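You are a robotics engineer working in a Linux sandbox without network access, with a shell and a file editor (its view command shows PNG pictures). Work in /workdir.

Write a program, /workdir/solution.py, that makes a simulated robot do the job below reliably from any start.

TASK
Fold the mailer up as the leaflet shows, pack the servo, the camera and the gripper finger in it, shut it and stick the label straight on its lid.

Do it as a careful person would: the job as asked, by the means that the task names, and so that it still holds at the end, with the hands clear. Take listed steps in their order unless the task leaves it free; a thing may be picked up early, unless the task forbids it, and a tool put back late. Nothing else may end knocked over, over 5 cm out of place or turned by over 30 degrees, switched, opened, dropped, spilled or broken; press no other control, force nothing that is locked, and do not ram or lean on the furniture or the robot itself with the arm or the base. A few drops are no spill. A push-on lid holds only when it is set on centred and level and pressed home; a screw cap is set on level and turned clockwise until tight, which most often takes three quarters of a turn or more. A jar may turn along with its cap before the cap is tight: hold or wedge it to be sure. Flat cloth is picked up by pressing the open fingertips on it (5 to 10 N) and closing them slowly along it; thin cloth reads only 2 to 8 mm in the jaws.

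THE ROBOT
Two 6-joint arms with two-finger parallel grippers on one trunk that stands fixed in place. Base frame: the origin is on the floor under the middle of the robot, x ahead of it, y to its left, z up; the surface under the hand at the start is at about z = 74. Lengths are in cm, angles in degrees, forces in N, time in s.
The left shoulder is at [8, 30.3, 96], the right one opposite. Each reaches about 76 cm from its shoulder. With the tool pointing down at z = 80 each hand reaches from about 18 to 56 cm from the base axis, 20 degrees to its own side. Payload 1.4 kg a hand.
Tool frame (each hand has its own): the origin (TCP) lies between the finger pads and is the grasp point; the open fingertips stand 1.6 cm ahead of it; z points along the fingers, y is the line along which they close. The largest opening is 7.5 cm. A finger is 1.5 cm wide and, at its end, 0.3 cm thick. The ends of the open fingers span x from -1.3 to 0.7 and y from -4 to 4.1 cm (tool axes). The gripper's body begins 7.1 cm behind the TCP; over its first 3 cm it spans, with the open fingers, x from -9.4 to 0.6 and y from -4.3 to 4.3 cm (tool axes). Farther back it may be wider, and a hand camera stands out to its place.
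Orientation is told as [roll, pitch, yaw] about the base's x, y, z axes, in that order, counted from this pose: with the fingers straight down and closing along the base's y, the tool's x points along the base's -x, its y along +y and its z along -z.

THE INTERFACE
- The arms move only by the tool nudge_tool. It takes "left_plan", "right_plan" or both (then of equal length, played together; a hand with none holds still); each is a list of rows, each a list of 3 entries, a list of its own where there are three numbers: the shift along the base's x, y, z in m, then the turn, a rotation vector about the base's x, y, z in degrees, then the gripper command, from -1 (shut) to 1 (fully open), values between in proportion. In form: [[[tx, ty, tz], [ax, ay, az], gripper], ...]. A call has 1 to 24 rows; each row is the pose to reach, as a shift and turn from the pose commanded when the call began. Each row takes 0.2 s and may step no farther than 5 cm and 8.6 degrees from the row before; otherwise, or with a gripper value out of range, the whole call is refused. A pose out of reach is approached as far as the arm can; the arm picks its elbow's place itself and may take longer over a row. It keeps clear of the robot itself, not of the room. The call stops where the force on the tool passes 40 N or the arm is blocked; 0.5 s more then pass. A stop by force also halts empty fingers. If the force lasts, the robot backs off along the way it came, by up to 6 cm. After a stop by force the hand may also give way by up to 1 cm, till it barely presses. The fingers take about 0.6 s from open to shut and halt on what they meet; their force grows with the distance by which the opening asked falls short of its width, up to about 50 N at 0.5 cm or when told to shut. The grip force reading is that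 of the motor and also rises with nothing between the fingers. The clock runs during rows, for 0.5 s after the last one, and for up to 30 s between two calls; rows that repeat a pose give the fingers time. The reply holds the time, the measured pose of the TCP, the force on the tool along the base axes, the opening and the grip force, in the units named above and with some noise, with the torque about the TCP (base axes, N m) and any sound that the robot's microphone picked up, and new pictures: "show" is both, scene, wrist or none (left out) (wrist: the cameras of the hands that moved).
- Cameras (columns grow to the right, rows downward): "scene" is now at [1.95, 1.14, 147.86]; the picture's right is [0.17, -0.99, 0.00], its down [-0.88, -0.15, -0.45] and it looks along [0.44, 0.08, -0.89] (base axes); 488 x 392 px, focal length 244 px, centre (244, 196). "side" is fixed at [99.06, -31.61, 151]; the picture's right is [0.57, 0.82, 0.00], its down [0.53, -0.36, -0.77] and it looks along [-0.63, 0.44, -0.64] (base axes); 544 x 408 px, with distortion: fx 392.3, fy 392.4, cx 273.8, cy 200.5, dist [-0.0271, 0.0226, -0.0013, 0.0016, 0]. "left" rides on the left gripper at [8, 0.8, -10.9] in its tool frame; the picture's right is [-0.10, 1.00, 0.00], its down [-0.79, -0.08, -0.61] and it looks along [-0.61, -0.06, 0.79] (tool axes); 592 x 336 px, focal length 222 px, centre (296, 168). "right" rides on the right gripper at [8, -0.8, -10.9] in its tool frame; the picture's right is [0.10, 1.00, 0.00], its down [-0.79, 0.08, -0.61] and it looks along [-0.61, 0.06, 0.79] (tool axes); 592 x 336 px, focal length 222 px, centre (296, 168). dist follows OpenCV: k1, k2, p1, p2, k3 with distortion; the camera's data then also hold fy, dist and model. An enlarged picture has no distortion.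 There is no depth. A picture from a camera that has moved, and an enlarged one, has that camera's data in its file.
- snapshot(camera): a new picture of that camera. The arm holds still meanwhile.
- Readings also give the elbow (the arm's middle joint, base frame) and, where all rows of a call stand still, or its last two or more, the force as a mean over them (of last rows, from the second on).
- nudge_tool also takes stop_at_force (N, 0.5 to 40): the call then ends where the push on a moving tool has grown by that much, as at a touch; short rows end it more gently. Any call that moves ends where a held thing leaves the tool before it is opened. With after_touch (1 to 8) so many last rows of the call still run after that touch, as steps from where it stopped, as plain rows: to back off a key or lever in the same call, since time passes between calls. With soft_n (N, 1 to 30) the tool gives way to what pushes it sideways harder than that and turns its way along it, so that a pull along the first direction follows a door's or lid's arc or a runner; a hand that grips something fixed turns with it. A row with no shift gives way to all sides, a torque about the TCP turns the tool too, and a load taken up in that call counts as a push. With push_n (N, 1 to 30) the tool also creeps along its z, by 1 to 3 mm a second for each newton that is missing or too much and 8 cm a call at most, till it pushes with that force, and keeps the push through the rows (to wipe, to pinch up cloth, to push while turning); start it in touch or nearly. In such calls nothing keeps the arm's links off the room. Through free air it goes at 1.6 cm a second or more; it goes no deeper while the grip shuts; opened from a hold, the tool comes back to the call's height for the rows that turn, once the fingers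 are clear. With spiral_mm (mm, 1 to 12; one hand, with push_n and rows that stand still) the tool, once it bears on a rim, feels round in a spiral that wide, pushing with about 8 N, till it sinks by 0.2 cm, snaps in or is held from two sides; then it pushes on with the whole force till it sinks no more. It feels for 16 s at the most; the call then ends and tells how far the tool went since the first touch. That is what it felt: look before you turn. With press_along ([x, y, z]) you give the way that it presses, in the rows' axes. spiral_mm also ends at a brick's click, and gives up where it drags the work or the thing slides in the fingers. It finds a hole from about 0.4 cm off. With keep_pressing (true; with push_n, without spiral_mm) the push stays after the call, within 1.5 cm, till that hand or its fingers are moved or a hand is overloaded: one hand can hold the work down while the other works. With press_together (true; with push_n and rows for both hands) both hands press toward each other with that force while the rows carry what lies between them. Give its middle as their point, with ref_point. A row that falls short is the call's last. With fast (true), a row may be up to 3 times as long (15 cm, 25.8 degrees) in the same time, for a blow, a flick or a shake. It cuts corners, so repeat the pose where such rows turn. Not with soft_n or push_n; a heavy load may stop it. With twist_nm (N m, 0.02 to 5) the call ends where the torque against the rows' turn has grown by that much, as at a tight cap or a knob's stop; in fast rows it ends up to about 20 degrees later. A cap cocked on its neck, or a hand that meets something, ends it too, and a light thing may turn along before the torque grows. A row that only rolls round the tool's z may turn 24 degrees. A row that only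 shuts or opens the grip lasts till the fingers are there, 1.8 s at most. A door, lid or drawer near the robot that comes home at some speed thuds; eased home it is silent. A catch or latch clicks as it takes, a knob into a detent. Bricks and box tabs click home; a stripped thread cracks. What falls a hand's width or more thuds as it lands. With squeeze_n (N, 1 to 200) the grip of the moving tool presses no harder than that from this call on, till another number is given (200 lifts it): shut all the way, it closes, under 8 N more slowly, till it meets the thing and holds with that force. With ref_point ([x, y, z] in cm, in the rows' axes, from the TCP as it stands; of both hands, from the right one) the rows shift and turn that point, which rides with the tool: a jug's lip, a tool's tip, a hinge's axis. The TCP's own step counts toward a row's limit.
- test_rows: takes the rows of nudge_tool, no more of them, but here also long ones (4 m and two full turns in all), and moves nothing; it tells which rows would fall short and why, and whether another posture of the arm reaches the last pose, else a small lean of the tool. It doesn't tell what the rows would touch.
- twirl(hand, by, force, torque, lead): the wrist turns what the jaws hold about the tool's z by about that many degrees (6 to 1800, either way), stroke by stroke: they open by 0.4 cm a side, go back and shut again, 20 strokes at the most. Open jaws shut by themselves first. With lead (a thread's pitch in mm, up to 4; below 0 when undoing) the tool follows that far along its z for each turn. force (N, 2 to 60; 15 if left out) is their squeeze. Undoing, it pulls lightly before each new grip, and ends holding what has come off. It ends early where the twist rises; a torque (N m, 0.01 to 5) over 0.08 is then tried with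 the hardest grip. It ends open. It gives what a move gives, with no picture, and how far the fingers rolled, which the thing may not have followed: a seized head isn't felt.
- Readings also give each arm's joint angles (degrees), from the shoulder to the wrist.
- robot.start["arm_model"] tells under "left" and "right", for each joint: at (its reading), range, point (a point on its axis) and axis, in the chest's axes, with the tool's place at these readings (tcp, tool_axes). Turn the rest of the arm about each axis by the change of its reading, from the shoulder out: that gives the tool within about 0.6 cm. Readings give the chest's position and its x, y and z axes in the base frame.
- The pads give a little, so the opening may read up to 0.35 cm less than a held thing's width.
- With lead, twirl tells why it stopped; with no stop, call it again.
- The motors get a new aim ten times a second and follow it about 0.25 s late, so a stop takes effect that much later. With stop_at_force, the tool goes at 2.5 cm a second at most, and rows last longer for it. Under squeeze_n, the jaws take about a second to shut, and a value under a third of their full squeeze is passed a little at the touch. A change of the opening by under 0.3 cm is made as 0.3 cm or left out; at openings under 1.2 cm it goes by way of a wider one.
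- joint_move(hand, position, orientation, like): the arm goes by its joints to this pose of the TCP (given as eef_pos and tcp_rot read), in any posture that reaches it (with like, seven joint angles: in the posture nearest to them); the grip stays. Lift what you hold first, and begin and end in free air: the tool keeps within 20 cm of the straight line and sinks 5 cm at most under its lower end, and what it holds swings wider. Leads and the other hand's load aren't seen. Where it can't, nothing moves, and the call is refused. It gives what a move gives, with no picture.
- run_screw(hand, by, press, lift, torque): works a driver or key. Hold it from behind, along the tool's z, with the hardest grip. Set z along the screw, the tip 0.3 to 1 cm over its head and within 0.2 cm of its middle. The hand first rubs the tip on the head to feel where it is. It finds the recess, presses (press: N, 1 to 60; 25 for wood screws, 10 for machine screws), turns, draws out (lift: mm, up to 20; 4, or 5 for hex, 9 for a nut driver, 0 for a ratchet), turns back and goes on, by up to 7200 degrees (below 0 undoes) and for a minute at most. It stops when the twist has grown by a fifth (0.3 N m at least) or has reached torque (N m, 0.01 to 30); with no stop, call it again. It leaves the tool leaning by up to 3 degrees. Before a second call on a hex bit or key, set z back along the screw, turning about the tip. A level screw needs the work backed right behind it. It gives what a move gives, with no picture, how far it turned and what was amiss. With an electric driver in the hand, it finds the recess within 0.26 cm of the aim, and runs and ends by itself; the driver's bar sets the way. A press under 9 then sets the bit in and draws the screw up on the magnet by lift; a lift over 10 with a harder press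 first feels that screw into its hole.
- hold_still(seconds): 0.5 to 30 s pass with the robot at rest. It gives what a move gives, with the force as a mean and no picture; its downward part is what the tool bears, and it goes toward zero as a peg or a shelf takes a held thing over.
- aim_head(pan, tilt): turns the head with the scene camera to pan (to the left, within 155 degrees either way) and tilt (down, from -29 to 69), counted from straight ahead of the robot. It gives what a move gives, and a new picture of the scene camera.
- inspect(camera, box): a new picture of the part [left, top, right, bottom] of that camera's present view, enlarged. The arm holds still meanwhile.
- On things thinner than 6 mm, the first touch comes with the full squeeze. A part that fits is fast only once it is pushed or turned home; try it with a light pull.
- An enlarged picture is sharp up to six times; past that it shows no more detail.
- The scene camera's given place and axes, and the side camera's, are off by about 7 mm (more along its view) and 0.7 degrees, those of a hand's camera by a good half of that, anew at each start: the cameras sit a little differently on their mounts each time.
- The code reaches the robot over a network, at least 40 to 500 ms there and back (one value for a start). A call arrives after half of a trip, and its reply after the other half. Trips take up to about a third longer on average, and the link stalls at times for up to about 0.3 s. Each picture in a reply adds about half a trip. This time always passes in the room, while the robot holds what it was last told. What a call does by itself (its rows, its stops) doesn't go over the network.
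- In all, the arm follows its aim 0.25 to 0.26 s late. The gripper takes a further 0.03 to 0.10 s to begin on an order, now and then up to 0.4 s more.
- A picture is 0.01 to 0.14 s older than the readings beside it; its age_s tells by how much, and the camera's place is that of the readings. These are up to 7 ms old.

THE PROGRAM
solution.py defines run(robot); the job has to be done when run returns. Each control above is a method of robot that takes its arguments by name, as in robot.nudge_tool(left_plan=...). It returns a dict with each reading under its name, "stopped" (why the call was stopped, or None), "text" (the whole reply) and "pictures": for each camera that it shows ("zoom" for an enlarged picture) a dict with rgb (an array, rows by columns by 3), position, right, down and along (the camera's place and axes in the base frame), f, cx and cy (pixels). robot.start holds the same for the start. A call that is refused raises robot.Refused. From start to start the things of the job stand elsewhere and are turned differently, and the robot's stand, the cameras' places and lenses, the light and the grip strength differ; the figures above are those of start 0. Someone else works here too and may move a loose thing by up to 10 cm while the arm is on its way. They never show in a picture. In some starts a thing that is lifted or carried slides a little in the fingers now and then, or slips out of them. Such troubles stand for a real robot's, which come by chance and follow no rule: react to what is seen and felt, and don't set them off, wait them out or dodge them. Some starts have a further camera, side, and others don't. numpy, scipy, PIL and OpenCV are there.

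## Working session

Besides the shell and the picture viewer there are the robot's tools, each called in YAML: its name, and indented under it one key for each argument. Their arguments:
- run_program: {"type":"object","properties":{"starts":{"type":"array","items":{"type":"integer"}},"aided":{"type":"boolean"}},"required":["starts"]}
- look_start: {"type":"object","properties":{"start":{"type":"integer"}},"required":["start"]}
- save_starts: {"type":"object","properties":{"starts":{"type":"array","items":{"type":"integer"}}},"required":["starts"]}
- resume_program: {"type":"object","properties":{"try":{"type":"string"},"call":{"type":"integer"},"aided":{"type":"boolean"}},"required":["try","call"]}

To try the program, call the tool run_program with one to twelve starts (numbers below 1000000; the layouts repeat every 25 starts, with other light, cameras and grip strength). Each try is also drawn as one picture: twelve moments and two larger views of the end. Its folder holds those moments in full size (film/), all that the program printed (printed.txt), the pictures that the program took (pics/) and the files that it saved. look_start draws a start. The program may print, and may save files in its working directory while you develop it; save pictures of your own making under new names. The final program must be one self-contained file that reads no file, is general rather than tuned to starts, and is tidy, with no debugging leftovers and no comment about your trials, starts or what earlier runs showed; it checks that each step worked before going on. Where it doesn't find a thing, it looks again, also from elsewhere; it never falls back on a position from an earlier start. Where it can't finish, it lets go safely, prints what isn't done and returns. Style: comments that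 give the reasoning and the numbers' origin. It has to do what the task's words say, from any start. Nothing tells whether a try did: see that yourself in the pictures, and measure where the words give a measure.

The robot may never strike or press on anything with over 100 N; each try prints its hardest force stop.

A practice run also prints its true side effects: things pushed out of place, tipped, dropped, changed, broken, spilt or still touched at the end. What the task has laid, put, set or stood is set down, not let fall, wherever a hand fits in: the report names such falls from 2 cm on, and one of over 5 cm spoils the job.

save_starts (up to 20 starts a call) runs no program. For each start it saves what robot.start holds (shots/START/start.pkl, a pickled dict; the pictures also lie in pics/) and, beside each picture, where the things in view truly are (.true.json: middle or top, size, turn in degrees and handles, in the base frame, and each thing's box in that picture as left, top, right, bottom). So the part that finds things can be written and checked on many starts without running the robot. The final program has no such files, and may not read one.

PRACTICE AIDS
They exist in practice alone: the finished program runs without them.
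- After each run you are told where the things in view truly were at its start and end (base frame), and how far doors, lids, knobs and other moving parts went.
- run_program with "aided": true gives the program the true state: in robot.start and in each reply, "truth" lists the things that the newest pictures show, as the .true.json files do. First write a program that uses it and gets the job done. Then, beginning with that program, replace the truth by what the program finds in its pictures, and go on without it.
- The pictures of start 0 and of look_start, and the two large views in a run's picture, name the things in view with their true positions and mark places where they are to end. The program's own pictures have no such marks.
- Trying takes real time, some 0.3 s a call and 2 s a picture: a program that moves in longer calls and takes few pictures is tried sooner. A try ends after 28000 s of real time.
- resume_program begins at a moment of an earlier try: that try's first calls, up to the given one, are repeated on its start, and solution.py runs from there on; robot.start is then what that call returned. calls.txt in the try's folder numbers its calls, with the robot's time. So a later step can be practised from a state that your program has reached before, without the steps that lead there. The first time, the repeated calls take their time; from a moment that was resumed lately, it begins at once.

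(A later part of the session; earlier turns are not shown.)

run_program:
  starts: [102,114,116,120,122,101,103,106,110,112,121,104]
  aided: true

```text
start 102: the program ran to its end; ended at 248 s after 150 calls; force stops 3, the hardest at 40 N; side effects: spares box left back ear is still touched; picture: runs/081_start102/film.png
truly, at the start (base frame, cm): mailer middle [47.7, -8.1, 74.1], turned 33.0 degrees; servo middle [38.4, 31.2, 74.9], turned 81.0 degrees; mailer inside top [47.4, -7.7, 74.3], turned 33.0 degrees; camera middle [51.1, 39.9, 74.9], turned 95.0 degrees; gripper finger middle [62.5, 33.0, 74.9], turned 26.0 degrees; label middle [65.7, -31.1, 81.5], turned -82.0 degrees; mailer tuck flap middle [32.4, 15.3, 74.1], turned to -0.0 degrees (shut 90.0, open 0.0); mailer left back ear middle [32.3, -6.9, 74.1], turned to 0.0 degrees (shut 90.0, open 0.0); mailer left lid wing middle [27.9, 1.7, 74.1], turned to 0.0 degrees (shut 90.0, open 0.0); mailer lid middle [37.3, 7.8, 74.1], turned to -0.0 degrees (shut 90.0, open 0.0); mailer right lid wing middle [46.7, 14.0, 74.1], turned to 0.0 degrees (shut 90.0, open 0.0); mailer left wall top middle [33.4, -17.4, 74.1], turned to -0.0 degrees (shut 90.0, open 0.0); mailer left outer wall middle [36.6, -15.3, 74.1], turned to -0.0 degrees (shut 90.0, open 0.0); mailer left inner wall middle [30.4, -19.4, 74.1], turned to -0.0 degrees (shut 90.0, open 0.0); mailer back wall middle [42.4, -0.1, 74.1], turned to -0.0 degrees (shut 90.0, open 0.0); mailer right back ear middle [52.8, 6.5, 74.1], turned to 0.0 degrees (shut 90.0, open 0.0)
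truly, at the end (base frame, cm): mailer middle [46.7, -2.5, 74.2], turned -91.0 degrees; servo middle [38.4, 31.2, 74.9], turned 81.0 degrees; mailer inside top [47.1, -2.5, 74.3], turned -91.0 degrees; camera middle [51.1, 39.9, 74.9], turned 95.0 degrees; gripper finger middle [62.5, 33.0, 74.9], turned 26.0 degrees; label middle [65.7, -31.1, 81.5], turned -82.0 degrees; mailer right back ear middle [55.9, -14.9, 74.2], turned to 0.0 degrees (shut 90.0, open 0.0); mailer left back ear middle [56.2, 9.6, 74.1], turned to -0.0 degrees (shut 90.0, open 0.0); mailer left wall top middle [46.9, 14.5, 74.2], turned to -0.2 degrees (shut 90.0, open 0.0); mailer left outer wall middle [46.8, 10.7, 74.2], turned to 0.0 degrees (shut 90.0, open 0.0); mailer left inner wall middle [46.9, 18.0, 75.2], turned to 18.2 degrees (shut 90.0, open 0.0); mailer right outer wall middle [46.5, -15.8, 74.3], turned to 3.3 degrees (shut 90.0, open 0.0); mailer right wall top middle [46.4, -19.5, 74.6], turned to 1.1 degrees (shut 90.0, open 0.0); mailer right inner wall middle [46.4, -22.0, 77.1], turned to 44.8 degrees (shut 90.0, open 0.0); mailer right lid wing middle [65.5, -14.0, 74.2], turned to 0.7 degrees (shut 90.0, open 0.0); mailer left lid wing middle [65.8, 8.4, 74.2], turned to 0.3 degrees (shut 90.0, open 0.0)
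truly, parts that move: mailer tuck flap turns from 90 (shut) to 0 (open) degrees: -0 at the start, -0 to 0.3 on the way, 0.3 at the end; mailer left back ear turns from 90 (shut) to 0 (open) degrees: 0 at the start, 0 to 0.4 on the way, -0 at the end; mailer left lid wing turns from 90 (shut) to 0 (open) degrees: 0 at the start, 0 to 0.4 on the way, 0.3 at the end; mailer lid turns from 90 (shut) to 0 (open) degrees: -0 at the start, -0 to -0 on the way, 0 at the end; mailer right lid wing turns from 90 (shut) to 0 (open) degrees: 0 at the start, 0 to 0.7 on the way, 0.7 at the end; mailer left wall top turns from 90 (shut) to 0 (open) degrees: -0 at the start, -6.5 to 12.9 on the way, -0.2 at the end; mailer left outer wall turns from 90 (shut) to 0 (open) degrees: -0 at the start, -2.8 to 4.6 on the way, 0 at the end; mailer left inner wall turns from 90 (shut) to 0 (open) degrees: -0 at the start, -0.1 to 64.3 on the way, 18.2 at the end
STOP Stopped('a move ended early: stopped in row 5 (left hand): the force on the tool passed its limit at 40 N (the readings are from after the stop); the commanded pose is now the measured one')

start 114: the program ran to its end; ended at 161 s after 97 calls; force stops 0; side effects: none; picture: runs/081_start114/film.png
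truly, at the start (base frame, cm): mailer middle [36.4, 0.5, 74.1], turned -78.0 degrees; servo middle [47.9, 34.4, 74.9], turned 139.0 degrees; mailer inside top [36.8, 0.6, 74.3], turned -78.0 degrees; camera middle [28.0, 34.9, 74.9], turned 90.0 degrees; gripper finger middle [36.7, 31.0, 74.9], turned 34.0 degrees; label middle [60.9, -36.9, 81.5], turned -127.0 degrees; mailer left inner wall middle [31.9, 20.7, 74.1], turned to 0.0 degrees (shut 90.0, open 0.0); mailer front wall middle [27.1, -1.5, 74.1], turned to 0.0 degrees (shut 90.0, open 0.0); mailer left wall top middle [32.7, 17.1, 74.1], turned to 0.0 degrees (shut 90.0, open 0.0); mailer right front ear middle [29.8, -13.5, 74.1], turned to -0.0 degrees (shut 90.0, open 0.0); mailer left outer wall middle [33.5, 13.4, 74.1], turned to 0.0 degrees (shut 90.0, open 0.0); mailer left back ear middle [42.9, 14.5, 74.1], turned to 0.0 degrees (shut 90.0, open 0.0); mailer right outer wall middle [39.3, -12.4, 74.1], turned to 0.0 degrees (shut 90.0, open 0.0); mailer left front ear middle [24.6, 10.4, 74.1], turned to -0.0 degrees (shut 90.0, open 0.0); mailer right wall top middle [40.1, -16.1, 74.1], turned to 0.0 degrees (shut 90.0, open 0.0); mailer right inner wall middle [40.9, -19.7, 74.1], turned to 0.0 degrees (shut 90.0, open 0.0)
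truly, at the end (base frame, cm): mailer middle [40.8, -5.3, 74.2], turned -88.0 degrees; servo middle [47.9, 34.4, 74.9], turned 139.0 degrees; mailer inside top [41.2, -5.3, 74.3], turned -88.0 degrees; camera middle [28.0, 34.9, 74.9], turned 90.0 degrees; gripper finger middle [37.4, 34.1, 74.9], turned 0.0 degrees; label middle [60.9, -36.9, 81.5], turned -127.0 degrees; mailer right inner wall middle [41.3, -23.2, 79.7], turned to 54.2 degrees (shut 90.0, open 0.0); mailer right wall top middle [41.3, -22.0, 76.4], turned to 1.4 degrees (shut 90.0, open 0.0); mailer left inner wall middle [40.2, 15.1, 75.4], turned to 20.8 degrees (shut 90.0, open 0.0); mailer right outer wall middle [41.2, -18.4, 75.2], turned to 18.1 degrees (shut 90.0, open 0.0); mailer left wall top middle [40.3, 11.6, 74.2], turned to 0.8 degrees (shut 90.0, open 0.0); mailer left outer wall middle [40.4, 7.9, 74.2], turned to -0.0 degrees (shut 90.0, open 0.0); mailer right front ear middle [31.8, -17.9, 74.2], turned to 0.3 degrees (shut 90.0, open 0.0); mailer right back ear middle [50.6, -17.3, 74.2], turned to 0.3 degrees (shut 90.0, open 0.0); mailer left back ear middle [49.8, 7.2, 74.2], turned to 1.2 degrees (shut 90.0, open 0.0); mailer left front ear middle [31.0, 6.6, 74.2], turned to 1.2 degrees (shut 90.0, open 0.0)
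truly, parts that move: mailer left inner wall turns from 90 (shut) to 0 (open) degrees: 0 at the start, 0 to 43.7 on the way, 20.8 at the end; mailer front wall turns from 90 (shut) to 0 (open) degrees: 0 at the start, 0 to 0.1 on the way, 0.1 at the end; mailer left wall top turns from 90 (shut) to 0 (open) degrees: 0 at the start, 0 to 10.9 on the way, 0.8 at the end; mailer right front ear turns from 90 (shut) to 0 (open) degrees: -0 at the start, -0 to 0.3 on the way, 0.3 at the end; mailer left outer wall turns from 90 (shut) to 0 (open) degrees: 0 at the start, -0.1 to 0.4 on the way, -0 at the end; mailer left back ear turns from 90 (shut) to 0 (open) degrees: 0 at the start, 0 to 1.3 on the way, 1.2 at the end; mailer right outer wall turns from 90 (shut) to 0 (open) degrees: 0 at the start, -0.1 to 43.6 on the way, 18.1 at the end; mailer left front ear turns from 90 (shut) to 0 (open) degrees: -0 at the start, -0 to 1.3 on the way, 1.2 at the end
STOP Failed('the left inner stands at only 21 degrees')

start 116: the program ran to its end; ended at 142 s after 95 calls; force stops 3, the hardest at 40 N; side effects: none; picture: runs/081_start116/film.png
truly, at the start (base frame, cm): mailer middle [47.6, -10.9, 74.1], turned -113.0 degrees; servo middle [41.4, 41.0, 74.9], turned 12.0 degrees; mailer inside top [48.0, -11.1, 74.3], turned -113.0 degrees; camera middle [39.4, 15.8, 74.9], turned 131.0 degrees; gripper finger middle [53.7, 34.1, 74.9], turned -50.0 degrees; label middle [56.3, -36.9, 81.5], turned -120.0 degrees; mailer right inner wall middle [39.7, -30.0, 74.1], turned to 0.0 degrees (shut 90.0, open 0.0); mailer right wall top middle [41.1, -26.6, 74.1], turned to 0.0 degrees (shut 90.0, open 0.0); mailer right outer wall middle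 [42.5, -23.1, 74.1], turned to 0.0 degrees (shut 90.0, open 0.0); mailer right front ear middle [34.2, -18.6, 74.1], turned to -0.0 degrees (shut 90.0, open 0.0); mailer right back ear middle [51.6, -25.8, 74.1], turned to 0.0 degrees (shut 90.0, open 0.0); label feeder middle [60.0, -39.0, 77.7], turned -120.0 degrees; mailer right lid wing middle [60.9, -28.6, 74.1], turned to 0.0 degrees (shut 90.0, open 0.0)
truly, at the end (base frame, cm): mailer middle [46.9, -2.0, 74.2], turned -95.0 degrees; servo middle [41.4, 41.0, 74.9], turned 12.0 degrees; mailer inside top [47.3, -2.0, 74.3], turned -95.0 degrees; camera middle [38.4, 28.2, 74.9], turned -180.0 degrees; gripper finger middle [53.7, 34.1, 74.9], turned -50.0 degrees; label middle [56.3, -36.9, 81.5], turned -120.0 degrees; mailer right back ear middle [55.2, -15.0, 74.2], turned to 0.0 degrees (shut 90.0, open 0.0); mailer left back ear middle [57.3, 9.4, 74.2], turned to 0.1 degrees (shut 90.0, open 0.0); mailer left outer wall middle [48.0, 11.2, 74.2], turned to 0.0 degrees (shut 90.0, open 0.0); mailer left wall top middle [48.3, 15.0, 74.2], turned to 0.7 degrees (shut 90.0, open 0.0); mailer right outer wall middle [45.7, -15.2, 74.2], turned to -0.0 degrees (shut 90.0, open 0.0); mailer left inner wall middle [48.7, 18.6, 74.2], turned to 0.0 degrees (shut 90.0, open 0.0); mailer right wall top middle [45.4, -18.9, 74.1], turned to 0.0 degrees (shut 90.0, open 0.0); mailer right lid wing middle [64.8, -14.8, 74.2], turned to 0.0 degrees (shut 90.0, open 0.0); mailer right inner wall middle [45.0, -22.6, 74.2], turned to 0.0 degrees (shut 90.0, open 0.0); mailer back wall middle [56.4, -2.8, 74.1], turned to 0.0 degrees (shut 90.0, open 0.0)
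truly, parts that move: mailer right inner wall turns from 90 (shut) to 0 (open) degrees: 0 at the start, -0.1 to 0 on the way, 0 at the end; mailer right wall top turns from 90 (shut) to 0 (open) degrees: 0 at the start, 0 to 0.3 on the way, 0 at the end; mailer right outer wall turns from 90 (shut) to 0 (open) degrees: 0 at the start, -0.1 to 0.1 on the way, -0 at the end; mailer right front ear turns from 90 (shut) to 0 (open) degrees: -0 at the start, -0 to 0.1 on the way, 0.1 at the end; mailer right back ear turns from 90 (shut) to 0 (open) degrees: 0 at the start, 0 to 0.1 on the way, 0 at the end; mailer right lid wing turns from 90 (shut) to 0 (open) degrees: 0 at the start, 0 to 0 on the way, 0 at the end; mailer front wall turns from 90 (shut) to 0 (open) degrees: 0 at the start, 0 to 0 on the way, 0 at the end; mailer left front ear turns from 90 (shut) to 0 (open) degrees: -0 at the start, -0 to 0.1 on the way, 0.1 at the end
STOP Stopped('a move ended early: stopped in row 3 (left hand): the force on the tool passed its limit at 40 N (the readings are from after the stop); the commanded pose is now the measured one')

start 120: the program ran to its end; ended at 706 s after 349 calls; force stops 0; side effects: none; picture: runs/081_start120/film.png
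truly, at the start (base frame, cm): mailer middle [37.8, 4.7, 74.1], turned -108.0 degrees; servo middle [55.5, 27.1, 74.9], turned 138.0 degrees; mailer inside top [38.2, 4.6, 74.3], turned -108.0 degrees; camera middle [32.2, 39.0, 74.9], turned -83.0 degrees; gripper finger middle [41.4, 37.1, 74.9], turned -168.0 degrees; label middle [51.3, -36.5, 81.5], turned -79.0 degrees; mailer left inner wall middle [44.0, 24.4, 74.1], turned to 0.0 degrees (shut 90.0, open 0.0); mailer left wall top middle [42.9, 20.9, 74.1], turned to 0.0 degrees (shut 90.0, open 0.0); mailer right front ear middle [25.1, -4.2, 74.1], turned to -0.0 degrees (shut 90.0, open 0.0); mailer left front ear middle [32.5, 19.2, 74.1], turned to -0.0 degrees (shut 90.0, open 0.0); mailer right outer wall middle [33.8, -8.0, 74.1], turned to 0.0 degrees (shut 90.0, open 0.0); mailer right wall top middle [32.7, -11.5, 74.1], turned to 0.0 degrees (shut 90.0, open 0.0); mailer right inner wall middle [31.5, -15.0, 74.1], turned to 0.0 degrees (shut 90.0, open 0.0); mailer left outer wall middle [41.8, 17.3, 74.1], turned to 0.0 degrees (shut 90.0, open 0.0); mailer front wall middle [28.7, 7.6, 74.1], turned to 0.0 degrees (shut 90.0, open 0.0); mailer right back ear middle [43.1, -9.8, 74.1], turned to 0.0 degrees (shut 90.0, open 0.0)
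truly, at the end (base frame, cm): mailer middle [41.9, 0.4, 74.1], turned -80.0 degrees; servo middle [39.1, 4.3, 75.2], turned -170.0 degrees; mailer inside top [42.2, 0.5, 74.3], turned -80.0 degrees; camera middle [41.7, -0.1, 75.2], turned -170.0 degrees; gripper finger middle [41.0, -4.5, 75.2], turned -172.0 degrees; label middle [42.8, -1.4, 80.9], turned -79.0 degrees; mailer left wall top middle [40.1, 9.8, 81.0], turned to 88.5 degrees (shut 90.0, open 0.0); label feeder middle [55.5, -35.7, 77.7], turned -79.0 degrees; mailer left front ear middle [36.7, 9.1, 77.5], turned to 89.5 degrees (shut 90.0, open 0.0); mailer right wall top middle [43.6, -9.0, 81.0], turned to 85.3 degrees (shut 90.0, open 0.0); mailer left outer wall middle [40.1, 10.1, 77.6], turned to 89.6 degrees (shut 90.0, open 0.0); mailer right front ear middle [40.2, -9.6, 77.5], turned to 89.5 degrees (shut 90.0, open 0.0); mailer left inner wall middle [40.2, 9.4, 77.6], turned to 91.2 degrees (shut 90.0, open 0.0); mailer left lid wing middle [40.3, 9.0, 78.2], turned to 88.8 degrees (shut 90.0, open 0.0); mailer left back ear middle [43.4, 10.4, 77.4], turned to 89.6 degrees (shut 90.0, open 0.0); mailer right outer wall middle [43.6, -9.3, 77.6], turned to 89.6 degrees (shut 90.0, open 0.0)
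truly, parts that move: mailer left inner wall turns from 90 (shut) to 0 (open) degrees: 0 at the start, 0 to 134.2 on the way, 91.2 at the end; mailer left wall top turns from 90 (shut) to 0 (open) degrees: 0 at the start, -1.5 to 91.1 on the way, 88.5 at the end; mailer right front ear turns from 90 (shut) to 0 (open) degrees: -0 at the start, -15.1 to 172 on the way, 89.5 at the end; mailer left front ear turns from 90 (shut) to 0 (open) degrees: -0 at the start, -15.1 to 172 on the way, 89.5 at the end; mailer right outer wall turns from 90 (shut) to 0 (open) degrees: 0 at the start, -0.1 to 90.4 on the way, 89.6 at the end; mailer right wall top turns from 90 (shut) to 0 (open) degrees: 0 at the start, -1.1 to 87.7 on the way, 85.3 at the end; mailer right inner wall turns from 90 (shut) to 0 (open) degrees: 0 at the start, 0 to 122.1 on the way, 94.1 at the end; mailer left outer wall turns from 90 (shut) to 0 (open) degrees: 0 at the start, -0.1 to 90.4 on the way, 89.6 at the end

start 122: the program ran to its end; ended at 320 s after 146 calls; force stops 0; side effects: none; picture: runs/081_start122/film.png
truly, at the start (base frame, cm): mailer middle [44.3, 1.6, 74.1], turned 39.0 degrees; servo middle [52.9, 26.7, 74.9], turned 112.0 degrees; mailer inside top [44.0, 1.9, 74.3], turned 39.0 degrees; camera middle [35.6, 40.3, 74.9], turned 45.0 degrees; gripper finger middle [51.3, 42.6, 74.9], turned 87.0 degrees; label middle [48.4, -27.1, 81.5], turned -126.0 degrees; mailer tuck flap middle [26.6, 23.3, 74.1], turned to -0.0 degrees (shut 90.0, open 0.0); mailer lid middle [32.3, 16.3, 74.1], turned to -0.0 degrees (shut 90.0, open 0.0); mailer right lid wing middle [41.0, 23.5, 74.1], turned to 0.0 degrees (shut 90.0, open 0.0); label feeder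 middle [51.9, -29.7, 77.7], turned -126.0 degrees; mailer left lid wing middle [23.6, 9.2, 74.1], turned to 0.0 degrees (shut 90.0, open 0.0); mailer back wall middle [38.2, 9.0, 74.1], turned to -0.0 degrees (shut 90.0, open 0.0); mailer right back ear middle [47.8, 16.7, 74.1], turned to 0.0 degrees (shut 90.0, open 0.0); mailer left inner wall middle [28.3, -11.4, 74.1], turned to 0.0 degrees (shut 90.0, open 0.0); mailer left front ear middle [40.8, -13.4, 74.1], turned to -0.0 degrees (shut 90.0, open 0.0); mailer left back ear middle [28.8, 1.2, 74.1], turned to 0.0 degrees (shut 90.0, open 0.0)
truly, at the end (base frame, cm): mailer middle [42.1, -4.9, 74.1], turned -91.0 degrees; servo middle [56.3, 34.1, 74.9], turned -179.0 degrees; mailer inside top [42.5, -4.9, 74.3], turned -91.0 degrees; camera middle [35.6, 40.3, 74.9], turned 45.0 degrees; gripper finger middle [51.3, 42.6, 74.9], turned 87.0 degrees; label middle [48.4, -27.1, 81.5], turned -126.0 degrees; mailer right inner wall middle [41.7, -24.2, 76.9], turned to 52.5 degrees (shut 90.0, open 0.0); mailer right front ear middle [32.4, -17.0, 74.2], turned to 0.7 degrees (shut 90.0, open 0.0); mailer right wall top middle [41.7, -21.9, 74.2], turned to 0.6 degrees (shut 90.0, open 0.0); label feeder middle [51.9, -29.7, 77.7], turned -126.0 degrees; mailer right outer wall middle [41.8, -18.2, 74.2], turned to 0.4 degrees (shut 90.0, open 0.0); mailer left inner wall middle [42.6, 15.2, 75.9], turned to 31.1 degrees (shut 90.0, open 0.0); mailer left wall top middle [42.5, 12.1, 74.2], turned to 0.5 degrees (shut 90.0, open 0.0); mailer left front ear middle [33.0, 7.5, 74.2], turned to 1.1 degrees (shut 90.0, open 0.0); mailer right back ear middle [51.3, -15.6, 76.7], turned to 68.5 degrees (shut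 90.0, open 0.0); mailer front wall middle [32.6, -4.7, 74.2], turned to 0.1 degrees (shut 90.0, open 0.0)
truly, parts that move: mailer tuck flap turns from 90 (shut) to 0 (open) degrees: -0 at the start, -0.2 to 0.3 on the way, -0.2 at the end; mailer lid turns from 90 (shut) to 0 (open) degrees: -0 at the start, -0 to 0.1 on the way, 0 at the end; mailer right lid wing turns from 90 (shut) to 0 (open) degrees: 0 at the start, 0 to 0.5 on the way, 0.5 at the end; mailer left lid wing turns from 90 (shut) to 0 (open) degrees: 0 at the start, 0 to 1.4 on the way, 1.1 at the end; mailer back wall turns from 90 (shut) to 0 (open) degrees: -0 at the start, -0.1 to -0 on the way, -0 at the end; mailer right back ear turns from 90 (shut) to 0 (open) degrees: 0 at the start, 0 to 108.1 on the way, 68.5 at the end; mailer left inner wall turns from 90 (shut) to 0 (open) degrees: 0 at the start, 0 to 67.1 on the way, 31.1 at the end; mailer left front ear turns from 90 (shut) to 0 (open) degrees: -0 at the start, -0 to 1.1 on the way, 1.1 at the end
STOP Failed('a pose is out of reach')

start 101: the program ran to its end; ended at 620 s after 369 calls; force stops 1, the hardest at 42 N; side effects: none; picture: runs/081_start101/film.png
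truly, at the start (base frame, cm): mailer middle [47.2, -1.9, 74.1], turned -158.0 degrees; servo middle [35.4, 14.1, 74.9], turned 149.0 degrees; mailer inside top [47.3, -2.3, 74.3], turned -158.0 degrees; camera middle [39.6, 45.6, 74.9], turned 102.0 degrees; gripper finger middle [42.2, 35.6, 74.9], turned -24.0 degrees; label middle [35.0, -35.0, 81.5], turned -111.0 degrees; label feeder middle [39.0, -36.5, 77.7], turned -111.0 degrees; mailer front wall middle [43.7, 6.9, 74.1], turned to 0.0 degrees (shut 90.0, open 0.0); mailer right front ear middle [32.3, 2.3, 74.1], turned to -0.0 degrees (shut 90.0, open 0.0); mailer right lid wing middle [43.8, -23.7, 74.1], turned to 0.0 degrees (shut 90.0, open 0.0); mailer left front ear middle [55.1, 11.4, 74.1], turned to -0.0 degrees (shut 90.0, open 0.0); mailer right back ear middle [39.3, -15.2, 74.1], turned to 0.0 degrees (shut 90.0, open 0.0); mailer tuck flap middle [57.6, -27.9, 74.1], turned to -0.0 degrees (shut 90.0, open 0.0); mailer right outer wall middle [34.9, -6.8, 74.1], turned to 0.0 degrees (shut 90.0, open 0.0); mailer right inner wall middle [28.0, -9.6, 74.1], turned to 0.0 degrees (shut 90.0, open 0.0); mailer right wall top middle [31.4, -8.2, 74.1], turned to 0.0 degrees (shut 90.0, open 0.0)
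truly, at the end (base frame, cm): mailer middle [43.3, 2.2, 74.1], turned -81.0 degrees; servo middle [41.0, 6.4, 75.2], turned -173.0 degrees; mailer inside top [43.7, 2.3, 74.3], turned -81.0 degrees; camera middle [43.0, 1.4, 75.2], turned 7.0 degrees; gripper finger middle [44.8, -3.1, 75.2], turned 7.0 degrees; label middle [44.1, -0.1, 81.0], turned -81.0 degrees; label feeder middle [39.0, -36.5, 77.7], turned -111.0 degrees; mailer left wall top middle [41.9, 11.6, 81.0], turned to 88.6 degrees (shut 90.0, open 0.0); mailer left front ear middle [38.5, 11.1, 77.5], turned to 89.5 degrees (shut 90.0, open 0.0); mailer left outer wall middle [41.8, 12.0, 77.6], turned to 89.6 degrees (shut 90.0, open 0.0); mailer left lid wing middle [42.1, 10.9, 78.2], turned to 88.6 degrees (shut 90.0, open 0.0); mailer left inner wall middle [41.9, 11.3, 77.6], turned to 91.3 degrees (shut 90.0, open 0.0); mailer left back ear middle [45.2, 12.1, 77.4], turned to 89.6 degrees (shut 90.0, open 0.0); mailer right wall top middle [44.8, -7.2, 81.0], turned to 88.3 degrees (shut 90.0, open 0.0); mailer right front ear middle [41.4, -7.7, 77.5], turned to 89.5 degrees (shut 90.0, open 0.0); mailer right outer wall middle [44.8, -7.5, 77.6], turned to 89.6 degrees (shut 90.0, open 0.0)
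truly, parts that move: mailer front wall turns from 90 (shut) to 0 (open) degrees: 0 at the start, 0 to 142.5 on the way, 89.3 at the end; mailer right front ear turns from 90 (shut) to 0 (open) degrees: -0 at the start, -15.4 to 172 on the way, 89.5 at the end; mailer right lid wing turns from 90 (shut) to 0 (open) degrees: 0 at the start, -3.2 to 95.1 on the way, 89 at the end; mailer left front ear turns from 90 (shut) to 0 (open) degrees: -0 at the start, -15.4 to 172 on the way, 89.5 at the end; mailer right back ear turns from 90 (shut) to 0 (open) degrees: 0 at the start, 0 to 172 on the way, 89.6 at the end; mailer tuck flap turns from 90 (shut) to 0 (open) degrees: -0 at the start, -1 to 125.1 on the way, 88.5 at the end; mailer right outer wall turns from 90 (shut) to 0 (open) degrees: 0 at the start, -0.1 to 90.4 on the way, 89.6 at the end; mailer right inner wall turns from 90 (shut) to 0 (open) degrees: 0 at the start, -0.1 to 120.2 on the way, 91.2 at the end

start 103: the program ran to its end; ended at 749 s after 373 calls; force stops 0; side effects: none; picture: runs/081_start103/film.png
truly, at the start (base frame, cm): mailer middle [35.7, 3.3, 74.1], turned -99.0 degrees; servo middle [50.4, 47.1, 74.9], turned 143.0 degrees; mailer inside top [36.1, 3.2, 74.3], turned -99.0 degrees; camera middle [39.7, 33.0, 74.9], turned 81.0 degrees; gripper finger middle [39.8, 43.7, 74.9], turned 123.0 degrees; label middle [54.6, -33.5, 81.5], turned -64.0 degrees; mailer right front ear middle [24.5, -7.3, 74.1], turned to -0.0 degrees (shut 90.0, open 0.0); mailer right outer wall middle [33.6, -9.8, 74.1], turned to 0.0 degrees (shut 90.0, open 0.0); mailer front wall middle [26.3, 4.8, 74.1], turned to 0.0 degrees (shut 90.0, open 0.0); mailer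 right wall top middle [33.0, -13.5, 74.1], turned to 0.0 degrees (shut 90.0, open 0.0); mailer right inner wall middle [32.4, -17.1, 74.1], turned to 0.0 degrees (shut 90.0, open 0.0); mailer right back ear middle [43.1, -10.3, 74.1], turned to 0.0 degrees (shut 90.0, open 0.0); mailer back wall middle [45.1, 1.8, 74.1], turned to -0.0 degrees (shut 90.0, open 0.0); mailer left front ear middle [28.3, 16.9, 74.1], turned to -0.0 degrees (shut 90.0, open 0.0); mailer left outer wall middle [37.8, 16.4, 74.1], turned to 0.0 degrees (shut 90.0, open 0.0); mailer right lid wing middle [52.7, -10.8, 74.1], turned to 0.0 degrees (shut 90.0, open 0.0)
truly, at the end (base frame, cm): mailer middle [43.3, 1.6, 74.1], turned -83.0 degrees; servo middle [42.0, 5.8, 75.2], turned -176.0 degrees; mailer inside top [43.7, 1.6, 74.3], turned -83.0 degrees; camera middle [42.9, 1.0, 75.2], turned 4.0 degrees; gripper finger middle [44.2, -3.4, 75.2], turned 6.0 degrees; label middle [43.4, -0.5, 80.9], turned -80.0 degrees; mailer left wall top middle [42.1, 11.0, 81.0], turned to 89.2 degrees (shut 90.0, open 0.0); mailer left front ear middle [38.7, 10.6, 77.5], turned to 89.5 degrees (shut 90.0, open 0.0); mailer left outer wall middle [42.1, 11.4, 77.6], turned to 89.6 degrees (shut 90.0, open 0.0); mailer left lid wing middle [42.3, 10.3, 78.2], turned to 88.2 degrees (shut 90.0, open 0.0); mailer left inner wall middle [42.2, 10.7, 77.6], turned to 91.0 degrees (shut 90.0, open 0.0); mailer left back ear middle [45.4, 11.4, 77.4], turned to 89.6 degrees (shut 90.0, open 0.0); mailer right wall top middle [44.4, -7.9, 81.0], turned to 81.4 degrees (shut 90.0, open 0.0); mailer right front ear middle [41.0, -8.3, 77.5], turned to 89.6 degrees (shut 90.0, open 0.0); label feeder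 middle [58.5, -31.6, 77.7], turned -64.0 degrees; mailer right outer wall middle [44.5, -8.2, 77.6], turned to 89.7 degrees (shut 90.0, open 0.0)
truly, parts that move: mailer right front ear turns from 90 (shut) to 0 (open) degrees: -0 at the start, -13.2 to 172 on the way, 89.6 at the end; mailer right outer wall turns from 90 (shut) to 0 (open) degrees: 0 at the start, -0.1 to 90.4 on the way, 89.7 at the end; mailer front wall turns from 90 (shut) to 0 (open) degrees: 0 at the start, 0 to 141.3 on the way, 89.2 at the end; mailer right wall top turns from 90 (shut) to 0 (open) degrees: 0 at the start, -0.9 to 84.4 on the way, 81.4 at the end; mailer right inner wall turns from 90 (shut) to 0 (open) degrees: 0 at the start, 0 to 121 on the way, 98 at the end; mailer right back ear turns from 90 (shut) to 0 (open) degrees: 0 at the start, 0 to 170.4 on the way, 89.6 at the end; mailer back wall turns from 90 (shut) to 0 (open) degrees: -0 at the start, -0 to 91.1 on the way, 91.1 at the end; mailer left front ear turns from 90 (shut) to 0 (open) degrees: -0 at the start, -13.2 to 172 on the way, 89.5 at the end

start 106: the program ran to its end; ended at 795 s after 396 calls; force stops 0; side effects: none; picture: runs/081_start106/film.png
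truly, at the start (base frame, cm): mailer middle [40.1, -6.8, 74.1], turned -117.0 degrees; servo middle [30.7, 17.1, 74.9], turned -54.0 degrees; mailer inside top [40.4, -7.0, 74.3], turned -117.0 degrees; camera middle [48.5, 21.3, 74.9], turned 25.0 degrees; gripper finger middle [40.1, 31.6, 74.9], turned -34.0 degrees; label middle [46.0, -45.5, 81.5], turned -68.0 degrees; mailer left front ear middle [37.2, 8.4, 74.1], turned to -0.0 degrees (shut 90.0, open 0.0); mailer front wall middle [31.6, -2.5, 74.1], turned to 0.0 degrees (shut 90.0, open 0.0); mailer right front ear middle [26.1, -13.5, 74.1], turned to -0.0 degrees (shut 90.0, open 0.0); mailer right outer wall middle [34.1, -18.6, 74.1], turned to 0.0 degrees (shut 90.0, open 0.0); mailer left outer wall middle [46.1, 5.0, 74.1], turned to 0.0 degrees (shut 90.0, open 0.0); mailer right wall top middle [32.4, -22.0, 74.1], turned to 0.0 degrees (shut 90.0, open 0.0); mailer left wall top middle [47.8, 8.3, 74.1], turned to 0.0 degrees (shut 90.0, open 0.0); mailer right inner wall middle [30.7, -25.2, 74.1], turned to 0.0 degrees (shut 90.0, open 0.0); mailer left inner wall middle [49.4, 11.6, 74.1], turned to 0.0 degrees (shut 90.0, open 0.0); mailer right back ear middle [42.9, -22.0, 74.1], turned to 0.0 degrees (shut 90.0, open 0.0)
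truly, at the end (base frame, cm): mailer middle [43.5, -0.6, 74.1], turned -81.0 degrees; servo middle [42.4, 4.3, 75.2], turned 8.0 degrees; mailer inside top [43.9, -0.6, 74.3], turned -81.0 degrees; camera middle [43.6, -1.3, 75.2], turned 7.0 degrees; gripper finger middle [45.1, -5.8, 75.2], turned 7.0 degrees; label middle [44.1, -2.5, 80.9], turned -74.0 degrees; label feeder middle [50.0, -43.9, 77.7], turned -68.0 degrees; mailer left wall top middle [42.1, 8.8, 81.0], turned to 88.4 degrees (shut 90.0, open 0.0); light switch rocker middle [60.0, 48.4, 119.3], turned to 7.0 degrees (shut -7.0, open 7.0); mailer right wall top middle [44.9, -10.0, 81.0], turned to 83.6 degrees (shut 90.0, open 0.0); mailer right front ear middle [41.5, -10.5, 77.5], turned to 89.6 degrees (shut 90.0, open 0.0); mailer left front ear middle [38.7, 8.3, 77.5], turned to 89.6 degrees (shut 90.0, open 0.0); mailer left outer wall middle [42.0, 9.1, 77.6], turned to 89.6 degrees (shut 90.0, open 0.0); mailer left inner wall middle [42.1, 8.4, 77.6], turned to 91.2 degrees (shut 90.0, open 0.0); mailer left lid wing middle [42.3, 8.0, 78.2], turned to 88.9 degrees (shut 90.0, open 0.0); mailer right outer wall middle [45.0, -10.4, 77.6], turned to 89.6 degrees (shut 90.0, open 0.0)
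truly, parts that move: mailer left front ear turns from 90 (shut) to 0 (open) degrees: -0 at the start, -14.6 to 172 on the way, 89.6 at the end; mailer front wall turns from 90 (shut) to 0 (open) degrees: 0 at the start, 0 to 142.1 on the way, 89.3 at the end; mailer right front ear turns from 90 (shut) to 0 (open) degrees: -0 at the start, -14.6 to 172 on the way, 89.6 at the end; mailer right outer wall turns from 90 (shut) to 0 (open) degrees: 0 at the start, -1 to 90.5 on the way, 89.6 at the end; mailer left outer wall turns from 90 (shut) to 0 (open) degrees: 0 at the start, -0.1 to 90.4 on the way, 89.6 at the end; mailer right wall top turns from 90 (shut) to 0 (open) degrees: 0 at the start, -0.1 to 85.9 on the way, 83.6 at the end; mailer left wall top turns from 90 (shut) to 0 (open) degrees: 0 at the start, -1.3 to 91 on the way, 88.4 at the end; mailer right inner wall turns from 90 (shut) to 0 (open) degrees: 0 at the start, 0 to 120.2 on the way, 95.8 at the end

start 110: the program ran to its end; ended at 429 s after 211 calls; force stops 0; side effects: spares box left side is still touched; picture: runs/081_start110/film.png
truly, at the start (base frame, cm): mailer middle [32.6, 8.5, 74.1], turned -93.0 degrees; servo middle [49.4, 40.3, 74.9], turned -25.0 degrees; mailer inside top [33.0, 8.5, 74.3], turned -93.0 degrees; camera middle [38.3, 40.7, 74.9], turned -82.0 degrees; gripper finger middle [40.2, 51.2, 74.9], turned 104.0 degrees; label middle [28.5, -27.2, 81.5], turned -120.0 degrees; mailer right front ear middle [22.7, -3.3, 74.1], turned to -0.0 degrees (shut 90.0, open 0.0); mailer right outer wall middle [32.0, -4.7, 74.1], turned to 0.0 degrees (shut 90.0, open 0.0); mailer front wall middle [23.1, 9.0, 74.1], turned to 0.0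 degrees (shut 90.0, open 0.0); mailer right wall top middle [31.9, -8.4, 74.1], turned to 0.0 degrees (shut 90.0, open 0.0); mailer right inner wall middle [31.7, -12.1, 74.1], turned to 0.0 degrees (shut 90.0, open 0.0); mailer right back ear middle [41.5, -4.1, 74.1], turned to 0.0 degrees (shut 90.0, open 0.0); mailer back wall middle [42.2, 8.1, 74.1], turned to -0.0 degrees (shut 90.0, open 0.0); mailer left front ear middle [23.8, 21.2, 74.1], turned to -0.0 degrees (shut 90.0, open 0.0); mailer left outer wall middle [33.2, 21.8, 74.1], turned to 0.0 degrees (shut 90.0, open 0.0); mailer right lid wing middle [51.1, -3.5, 74.1], turned to 0.0 degrees (shut 90.0, open 0.0)
truly, at the end (base frame, cm): mailer middle [42.2, 5.8, 76.0], turned -84.0 degrees; servo middle [49.4, 40.3, 74.9], turned -25.0 degrees; mailer inside top [42.6, 5.8, 76.0], turned -84.0 degrees; camera middle [39.4, 42.2, 74.9], turned 180.0 degrees; gripper finger middle [40.2, 51.2, 74.9], turned 104.0 degrees; label middle [28.5, -27.2, 81.5], turned -120.0 degrees; mailer left outer wall middle [41.0, 18.9, 76.3], turned to 6.4 degrees (shut 90.0, open 0.0); mailer left wall top middle [40.8, 22.7, 76.7], turned to 0.3 degrees (shut 90.0, open 0.0); mailer left back ear middle [48.9, 15.9, 78.0], turned to 90.8 degrees (shut 90.0, open 0.0); mailer left inner wall middle [41.5, 24.9, 79.5], turned to 50.6 degrees (shut 90.0, open 0.0); mailer left front ear middle [38.4, 14.8, 80.9], turned to 93.2 degrees (shut 90.0, open 0.0); mailer right front ear middle [40.3, -4.0, 80.9], turned to 89.3 degrees (shut 90.0, open 0.0); mailer back wall middle [51.1, 6.6, 75.6], turned to 42.5 degrees (shut 90.0, open 0.0); mailer right inner wall middle [45.9, -6.3, 83.9], turned to 66.8 degrees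 (shut 90.0, open 0.0); mailer left lid wing middle [58.6, 18.6, 79.6], turned to 0.6 degrees (shut 90.0, open 0.0); mailer right wall top middle [45.2, -8.4, 81.2], turned to 14.1 degrees (shut 90.0, open 0.0)
truly, parts that move: mailer right front ear turns from 90 (shut) to 0 (open) degrees: -0 at the start, -12.9 to 172 on the way, 89.3 at the end; mailer right outer wall turns from 90 (shut) to 0 (open) degrees: 0 at the start, -0.1 to 90.5 on the way, 49.8 at the end; mailer front wall turns from 90 (shut) to 0 (open) degrees: 0 at the start, 0 to 141.3 on the way, 82.1 at the end; mailer right wall top turns from 90 (shut) to 0 (open) degrees: 0 at the start, -0.7 to 34.2 on the way, 14.1 at the end; mailer right inner wall turns from 90 (shut) to 0 (open) degrees: 0 at the start, 0 to 118.2 on the way, 66.8 at the end; mailer right back ear turns from 90 (shut) to 0 (open) degrees: 0 at the start, 0 to 172 on the way, 88.9 at the end; mailer back wall turns from 90 (shut) to 0 (open) degrees: -0 at the start, -0 to 92.2 on the way, 42.5 at the end; mailer left front ear turns from 90 (shut) to 0 (open) degrees: -0 at the start, -12.9 to 172 on the way, 93.2 at the end
STOP Failed('the left hand has no card between its fingers')

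start 112: the program ran to its end; ended at 751 s after 418 calls; force stops 0; side effects: none; picture: runs/081_start112/film.png
truly, at the start (base frame, cm): mailer middle [39.2, -10.4, 74.1], turned 26.0 degrees; servo middle [50.3, 18.3, 74.9], turned 139.0 degrees; mailer inside top [39.0, -10.0, 74.3], turned 26.0 degrees; camera middle [34.7, 35.3, 74.9], turned 63.0 degrees; gripper finger middle [49.8, 35.0, 74.9], turned -145.0 degrees; label middle [54.2, -39.6, 81.5], turned -71.0 degrees; mailer left back ear middle [24.1, -7.1, 74.1], turned to 0.0 degrees (shut 90.0, open 0.0); mailer right lid wing middle [41.2, 11.6, 74.1], turned to 0.0 degrees (shut 90.0, open 0.0); mailer tuck flap middle [27.1, 14.9, 74.1], turned to -0.0 degrees (shut 90.0, open 0.0); mailer left outer wall middle [27.2, -16.1, 74.1], turned to -0.0 degrees (shut 90.0, open 0.0); mailer left wall top middle [23.9, -17.7, 74.1], turned to -0.0 degrees (shut 90.0, open 0.0); mailer back wall middle [35.1, -1.7, 74.1], turned to -0.0 degrees (shut 90.0, open 0.0); mailer left lid wing middle [20.9, 1.9, 74.1], turned to 0.0 degrees (shut 90.0, open 0.0); mailer left inner wall middle [20.5, -19.3, 74.1], turned to -0.0 degrees (shut 90.0, open 0.0); mailer lid middle [31.0, 6.7, 74.1], turned to -0.0 degrees (shut 90.0, open 0.0); mailer left front ear middle [32.2, -24.1, 74.1], turned to -0.0 degrees (shut 90.0, open 0.0)
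truly, at the end (base frame, cm): mailer middle [43.7, -0.8, 74.1], turned -83.0 degrees; servo middle [41.7, 3.5, 75.2], turned -173.0 degrees; mailer inside top [44.1, -0.8, 74.3], turned -83.0 degrees; camera middle [43.4, -1.3, 75.2], turned 6.0 degrees; gripper finger middle [43.2, -5.8, 75.2], turned -175.0 degrees; label middle [44.7, -2.5, 81.0], turned -81.0 degrees; mailer right wall top middle [44.9, -10.3, 81.0], turned to 85.1 degrees (shut 90.0, open 0.0); mailer right front ear middle [41.5, -10.7, 77.5], turned to 89.5 degrees (shut 90.0, open 0.0); mailer left wall top middle [42.5, 8.6, 81.0], turned to 88.2 degrees (shut 90.0, open 0.0); label feeder middle [58.3, -38.2, 77.7], turned -71.0 degrees; mailer right outer wall middle [45.0, -10.6, 77.6], turned to 89.6 degrees (shut 90.0, open 0.0); mailer left front ear middle [39.1, 8.2, 77.5], turned to 89.6 degrees (shut 90.0, open 0.0); mailer right lid wing middle [44.9, -9.5, 78.2], turned to 89.1 degrees (shut 90.0, open 0.0); mailer right inner wall middle [44.9, -9.9, 77.7], turned to 94.3 degrees (shut 90.0, open 0.0); mailer left outer wall middle [42.5, 9.0, 77.6], turned to 89.6 degrees (shut 90.0, open 0.0); mailer left inner wall middle [42.6, 8.3, 77.6], turned to 91.9 degrees (shut 90.0, open 0.0)
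truly, parts that move: mailer left back ear turns from 90 (shut) to 0 (open) degrees: 0 at the start, 0 to 172 on the way, 89.6 at the end; mailer right lid wing turns from 90 (shut) to 0 (open) degrees: 0 at the start, 0 to 94.6 on the way, 89.1 at the end; mailer tuck flap turns from 90 (shut) to 0 (open) degrees: -0 at the start, -0.1 to 127.5 on the way, 88.5 at the end; mailer left outer wall turns from 90 (shut) to 0 (open) degrees: -0 at the start, -0.1 to 90.4 on the way, 89.6 at the end; mailer left wall top turns from 90 (shut) to 0 (open) degrees: -0 at the start, -0.6 to 90.7 on the way, 88.2 at the end; mailer back wall turns from 90 (shut) to 0 (open) degrees: -0 at the start, -0.1 to 91.1 on the way, 91.1 at the end; mailer left lid wing turns from 90 (shut) to 0 (open) degrees: 0 at the start, -0.5 to 93.9 on the way, 88.4 at the end; mailer left inner wall turns from 90 (shut) to 0 (open) degrees: -0 at the start, -0 to 139.6 on the way, 91.9 at the end

start 121: the program ran to its end; ended at 584 s after 349 calls; force stops 1, the hardest at 41 N; side effects: spares box right dust is still touched; picture: runs/081_start121/film.png
truly, at the start (base frame, cm): mailer middle [53.3, -4.4, 74.1], turned 141.0 degrees; servo middle [58.1, 19.1, 74.9], turned 118.0 degrees; mailer inside top [53.0, -4.7, 74.3], turned 141.0 degrees; camera middle [44.2, 28.8, 74.9], turned 86.0 degrees; gripper finger middle [34.3, 21.2, 74.9], turned 70.0 degrees; label middle [40.0, -48.2, 81.5], turned -77.0 degrees; mailer right lid wing middle [32.6, -12.2, 74.1], turned to 0.0 degrees (shut 90.0, open 0.0); mailer right back ear middle [37.8, -4.1, 74.1], turned to 0.0 degrees (shut 90.0, open 0.0); mailer lid middle [41.4, -19.2, 74.1], turned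 to -0.0 degrees (shut 90.0, open 0.0); mailer back wall middle [47.3, -11.9, 74.1], turned to -0.0 degrees (shut 90.0, open 0.0); mailer tuck flap middle [35.8, -26.2, 74.1], turned to -0.0 degrees (shut 90.0, open 0.0); mailer right outer wall middle [43.0, 3.9, 74.1], turned to 0.0 degrees (shut 90.0, open 0.0); mailer right wall top middle [40.1, 6.2, 74.1], turned to 0.0 degrees (shut 90.0, open 0.0); mailer right inner wall middle [37.2, 8.5, 74.1], turned to 0.0 degrees (shut 90.0, open 0.0); mailer left lid wing middle [50.1, -26.3, 74.1], turned to 0.0 degrees (shut 90.0, open 0.0); mailer left back ear middle [56.9, -19.4, 74.1], turned to 0.0 degrees (shut 90.0, open 0.0)
truly, at the end (base frame, cm): mailer middle [41.2, -5.1, 74.1], turned -78.0 degrees; servo middle [40.5, -0.7, 75.2], turned -168.0 degrees; mailer inside top [41.6, -5.0, 74.3], turned -78.0 degrees; camera middle [41.1, -5.8, 75.2], turned 10.0 degrees; gripper finger middle [42.3, -10.4, 75.2], turned 9.0 degrees; label middle [40.0, -48.2, 81.5], turned -77.0 degrees; mailer left wall top middle [39.3, 4.2, 81.0], turned to 88.7 degrees (shut 90.0, open 0.0); mailer left front ear middle [35.9, 3.5, 77.4], turned to 89.5 degrees (shut 90.0, open 0.0); mailer left inner wall middle [39.4, 3.8, 77.6], turned to 90.7 degrees (shut 90.0, open 0.0); mailer left outer wall middle [39.2, 4.5, 77.6], turned to 89.6 degrees (shut 90.0, open 0.0); mailer left lid wing middle [41.5, 5.4, 86.2], turned to 54.0 degrees (shut 90.0, open 0.0); mailer left back ear middle [42.6, 4.9, 77.4], turned to 89.6 degrees (shut 90.0, open 0.0); mailer right lid wing middle [45.7, -14.7, 86.2], turned to 52.9 degrees (shut 90.0, open 0.0); mailer tuck flap middle [43.0, -4.7, 95.4], turned to 1.3 degrees (shut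 90.0, open 0.0); mailer front wall middle [35.1, -6.4, 77.5], turned to 89.5 degrees (shut 90.0, open 0.0); mailer lid middle [45.5, -4.2, 86.7], turned to 15.6 degrees (shut 90.0, open 0.0)
truly, parts that move: mailer right lid wing turns from 90 (shut) to 0 (open) degrees: 0 at the start, 0 to 96.7 on the way, 52.9 at the end; mailer right back ear turns from 90 (shut) to 0 (open) degrees: 0 at the start, 0 to 172 on the way, 89.5 at the end; mailer lid turns from 90 (shut) to 0 (open) degrees: -0 at the start, -0.2 to 37.8 on the way, 15.6 at the end; mailer back wall turns from 90 (shut) to 0 (open) degrees: -0 at the start, -0.1 to 90.5 on the way, 90.5 at the end; mailer tuck flap turns from 90 (shut) to 0 (open) degrees: -0 at the start, -1 to 1.3 on the way, 1.3 at the end; mailer right outer wall turns from 90 (shut) to 0 (open) degrees: 0 at the start, -0.1 to 90.4 on the way, 89.6 at the end; mailer right wall top turns from 90 (shut) to 0 (open) degrees: 0 at the start, -1 to 91 on the way, 89.1 at the end; mailer right inner wall turns from 90 (shut) to 0 (open) degrees: 0 at the start, 0 to 122.5 on the way, 90.3 at the end
STOP Failed('the right hand has no card between its fingers')

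start 104: the program ran to its end; ended at 521 s after 324 calls; force stops 0; side effects: gripper finger was let fall 2 cm into its place; picture: runs/081_start104/film.png
truly, at the start (base frame, cm): mailer middle [40.9, -19.2, 74.1], turned -27.0 degrees; servo middle [41.3, 38.5, 74.9], turned -83.0 degrees; mailer inside top [41.1, -18.8, 74.3], turned -27.0 degrees; camera middle [48.1, 17.0, 74.9], turned 27.0 degrees; gripper finger middle [38.4, 17.7, 74.9], turned -131.0 degrees; label middle [53.2, -42.4, 81.5], turned -105.0 degrees; mailer left outer wall middle [29.1, -13.2, 74.1], turned to 0.0 degrees (shut 90.0, open 0.0); mailer left wall top middle [25.8, -11.5, 74.1], turned to 0.0 degrees (shut 90.0, open 0.0); mailer left inner wall middle [22.5, -9.8, 74.1], turned to 0.0 degrees (shut 90.0, open 0.0); mailer left back ear middle [34.3, -5.2, 74.1], turned to 0.0 degrees (shut 90.0, open 0.0); mailer left front ear middle [25.8, -22.0, 74.1], turned to -0.0 degrees (shut 90.0, open 0.0); mailer back wall middle [45.3, -10.6, 74.1], turned to -0.0 degrees (shut 90.0, open 0.0); mailer front wall middle [36.6, -27.7, 74.1], turned to 0.0 degrees (shut 90.0, open 0.0); mailer left lid wing middle [39.5, 2.9, 74.1], turned to 0.0 degrees (shut 90.0, open 0.0); mailer lid middle [49.5, -2.3, 74.1], turned to -0.0 degrees (shut 90.0, open 0.0); mailer right outer wall middle [52.8, -25.1, 74.1], turned to 0.0 degrees (shut 90.0, open 0.0)
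truly, at the end (base frame, cm): mailer middle [49.8, -20.0, 74.1], turned -91.0 degrees; servo middle [48.1, -15.4, 75.2], turned -180.0 degrees; mailer inside top [50.2, -20.0, 74.3], turned -91.0 degrees; camera middle [49.3, -20.3, 75.2], turned -2.0 degrees; gripper finger middle [48.8, -6.1, 75.5], turned -173.0 degrees; label middle [53.2, -42.4, 81.5], turned -105.0 degrees; mailer left lid wing middle [56.0, -8.8, 87.0], turned to 1.0 degrees (shut 90.0, open 0.0); mailer lid middle [55.9, -20.1, 86.9], turned to -0.1 degrees (shut 90.0, open 0.0); mailer left wall top middle [49.9, -10.5, 81.0], turned to 87.9 degrees (shut 90.0, open 0.0); mailer tuck flap middle [55.9, -20.1, 96.0], turned to -0.0 degrees (shut 90.0, open 0.0); mailer left inner wall middle [49.9, -10.8, 77.6], turned to 91.5 degrees (shut 90.0, open 0.0); mailer left outer wall middle [49.9, -10.1, 77.6], turned to 89.6 degrees (shut 90.0, open 0.0); mailer left back ear middle [53.3, -10.5, 77.4], turned to 89.6 degrees (shut 90.0, open 0.0); mailer left front ear middle [46.5, -10.4, 77.4], turned to 89.6 degrees (shut 90.0, open 0.0); mailer back wall middle [55.9, -20.1, 77.6], turned to 90.1 degrees (shut 90.0, open 0.0); mailer front wall middle [43.7, -19.9, 77.5], turned to 90.2 degrees (shut 90.0, open 0.0)
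truly, parts that move: mailer left outer wall turns from 90 (shut) to 0 (open) degrees: 0 at the start, -0.1 to 90.4 on the way, 89.6 at the end; mailer left wall top turns from 90 (shut) to 0 (open) degrees: 0 at the start, -0.5 to 90.9 on the way, 87.9 at the end; mailer left inner wall turns from 90 (shut) to 0 (open) degrees: 0 at the start, 0 to 135.3 on the way, 91.5 at the end; mailer left back ear turns from 90 (shut) to 0 (open) degrees: 0 at the start, 0 to 170.2 on the way, 89.6 at the end; mailer left front ear turns from 90 (shut) to 0 (open) degrees: -0 at the start, -17.1 to 172 on the way, 89.6 at the end; mailer back wall turns from 90 (shut) to 0 (open) degrees: -0 at the start, -0 to 90.9 on the way, 90.1 at the end; mailer front wall turns from 90 (shut) to 0 (open) degrees: 0 at the start, 0 to 142.9 on the way, 90.2 at the end; mailer left lid wing turns from 90 (shut) to 0 (open) degrees: 0 at the start, 0 to 1.2 on the way, 1 at the end
STOP Failed('the left hand has no card between its fingers')
```

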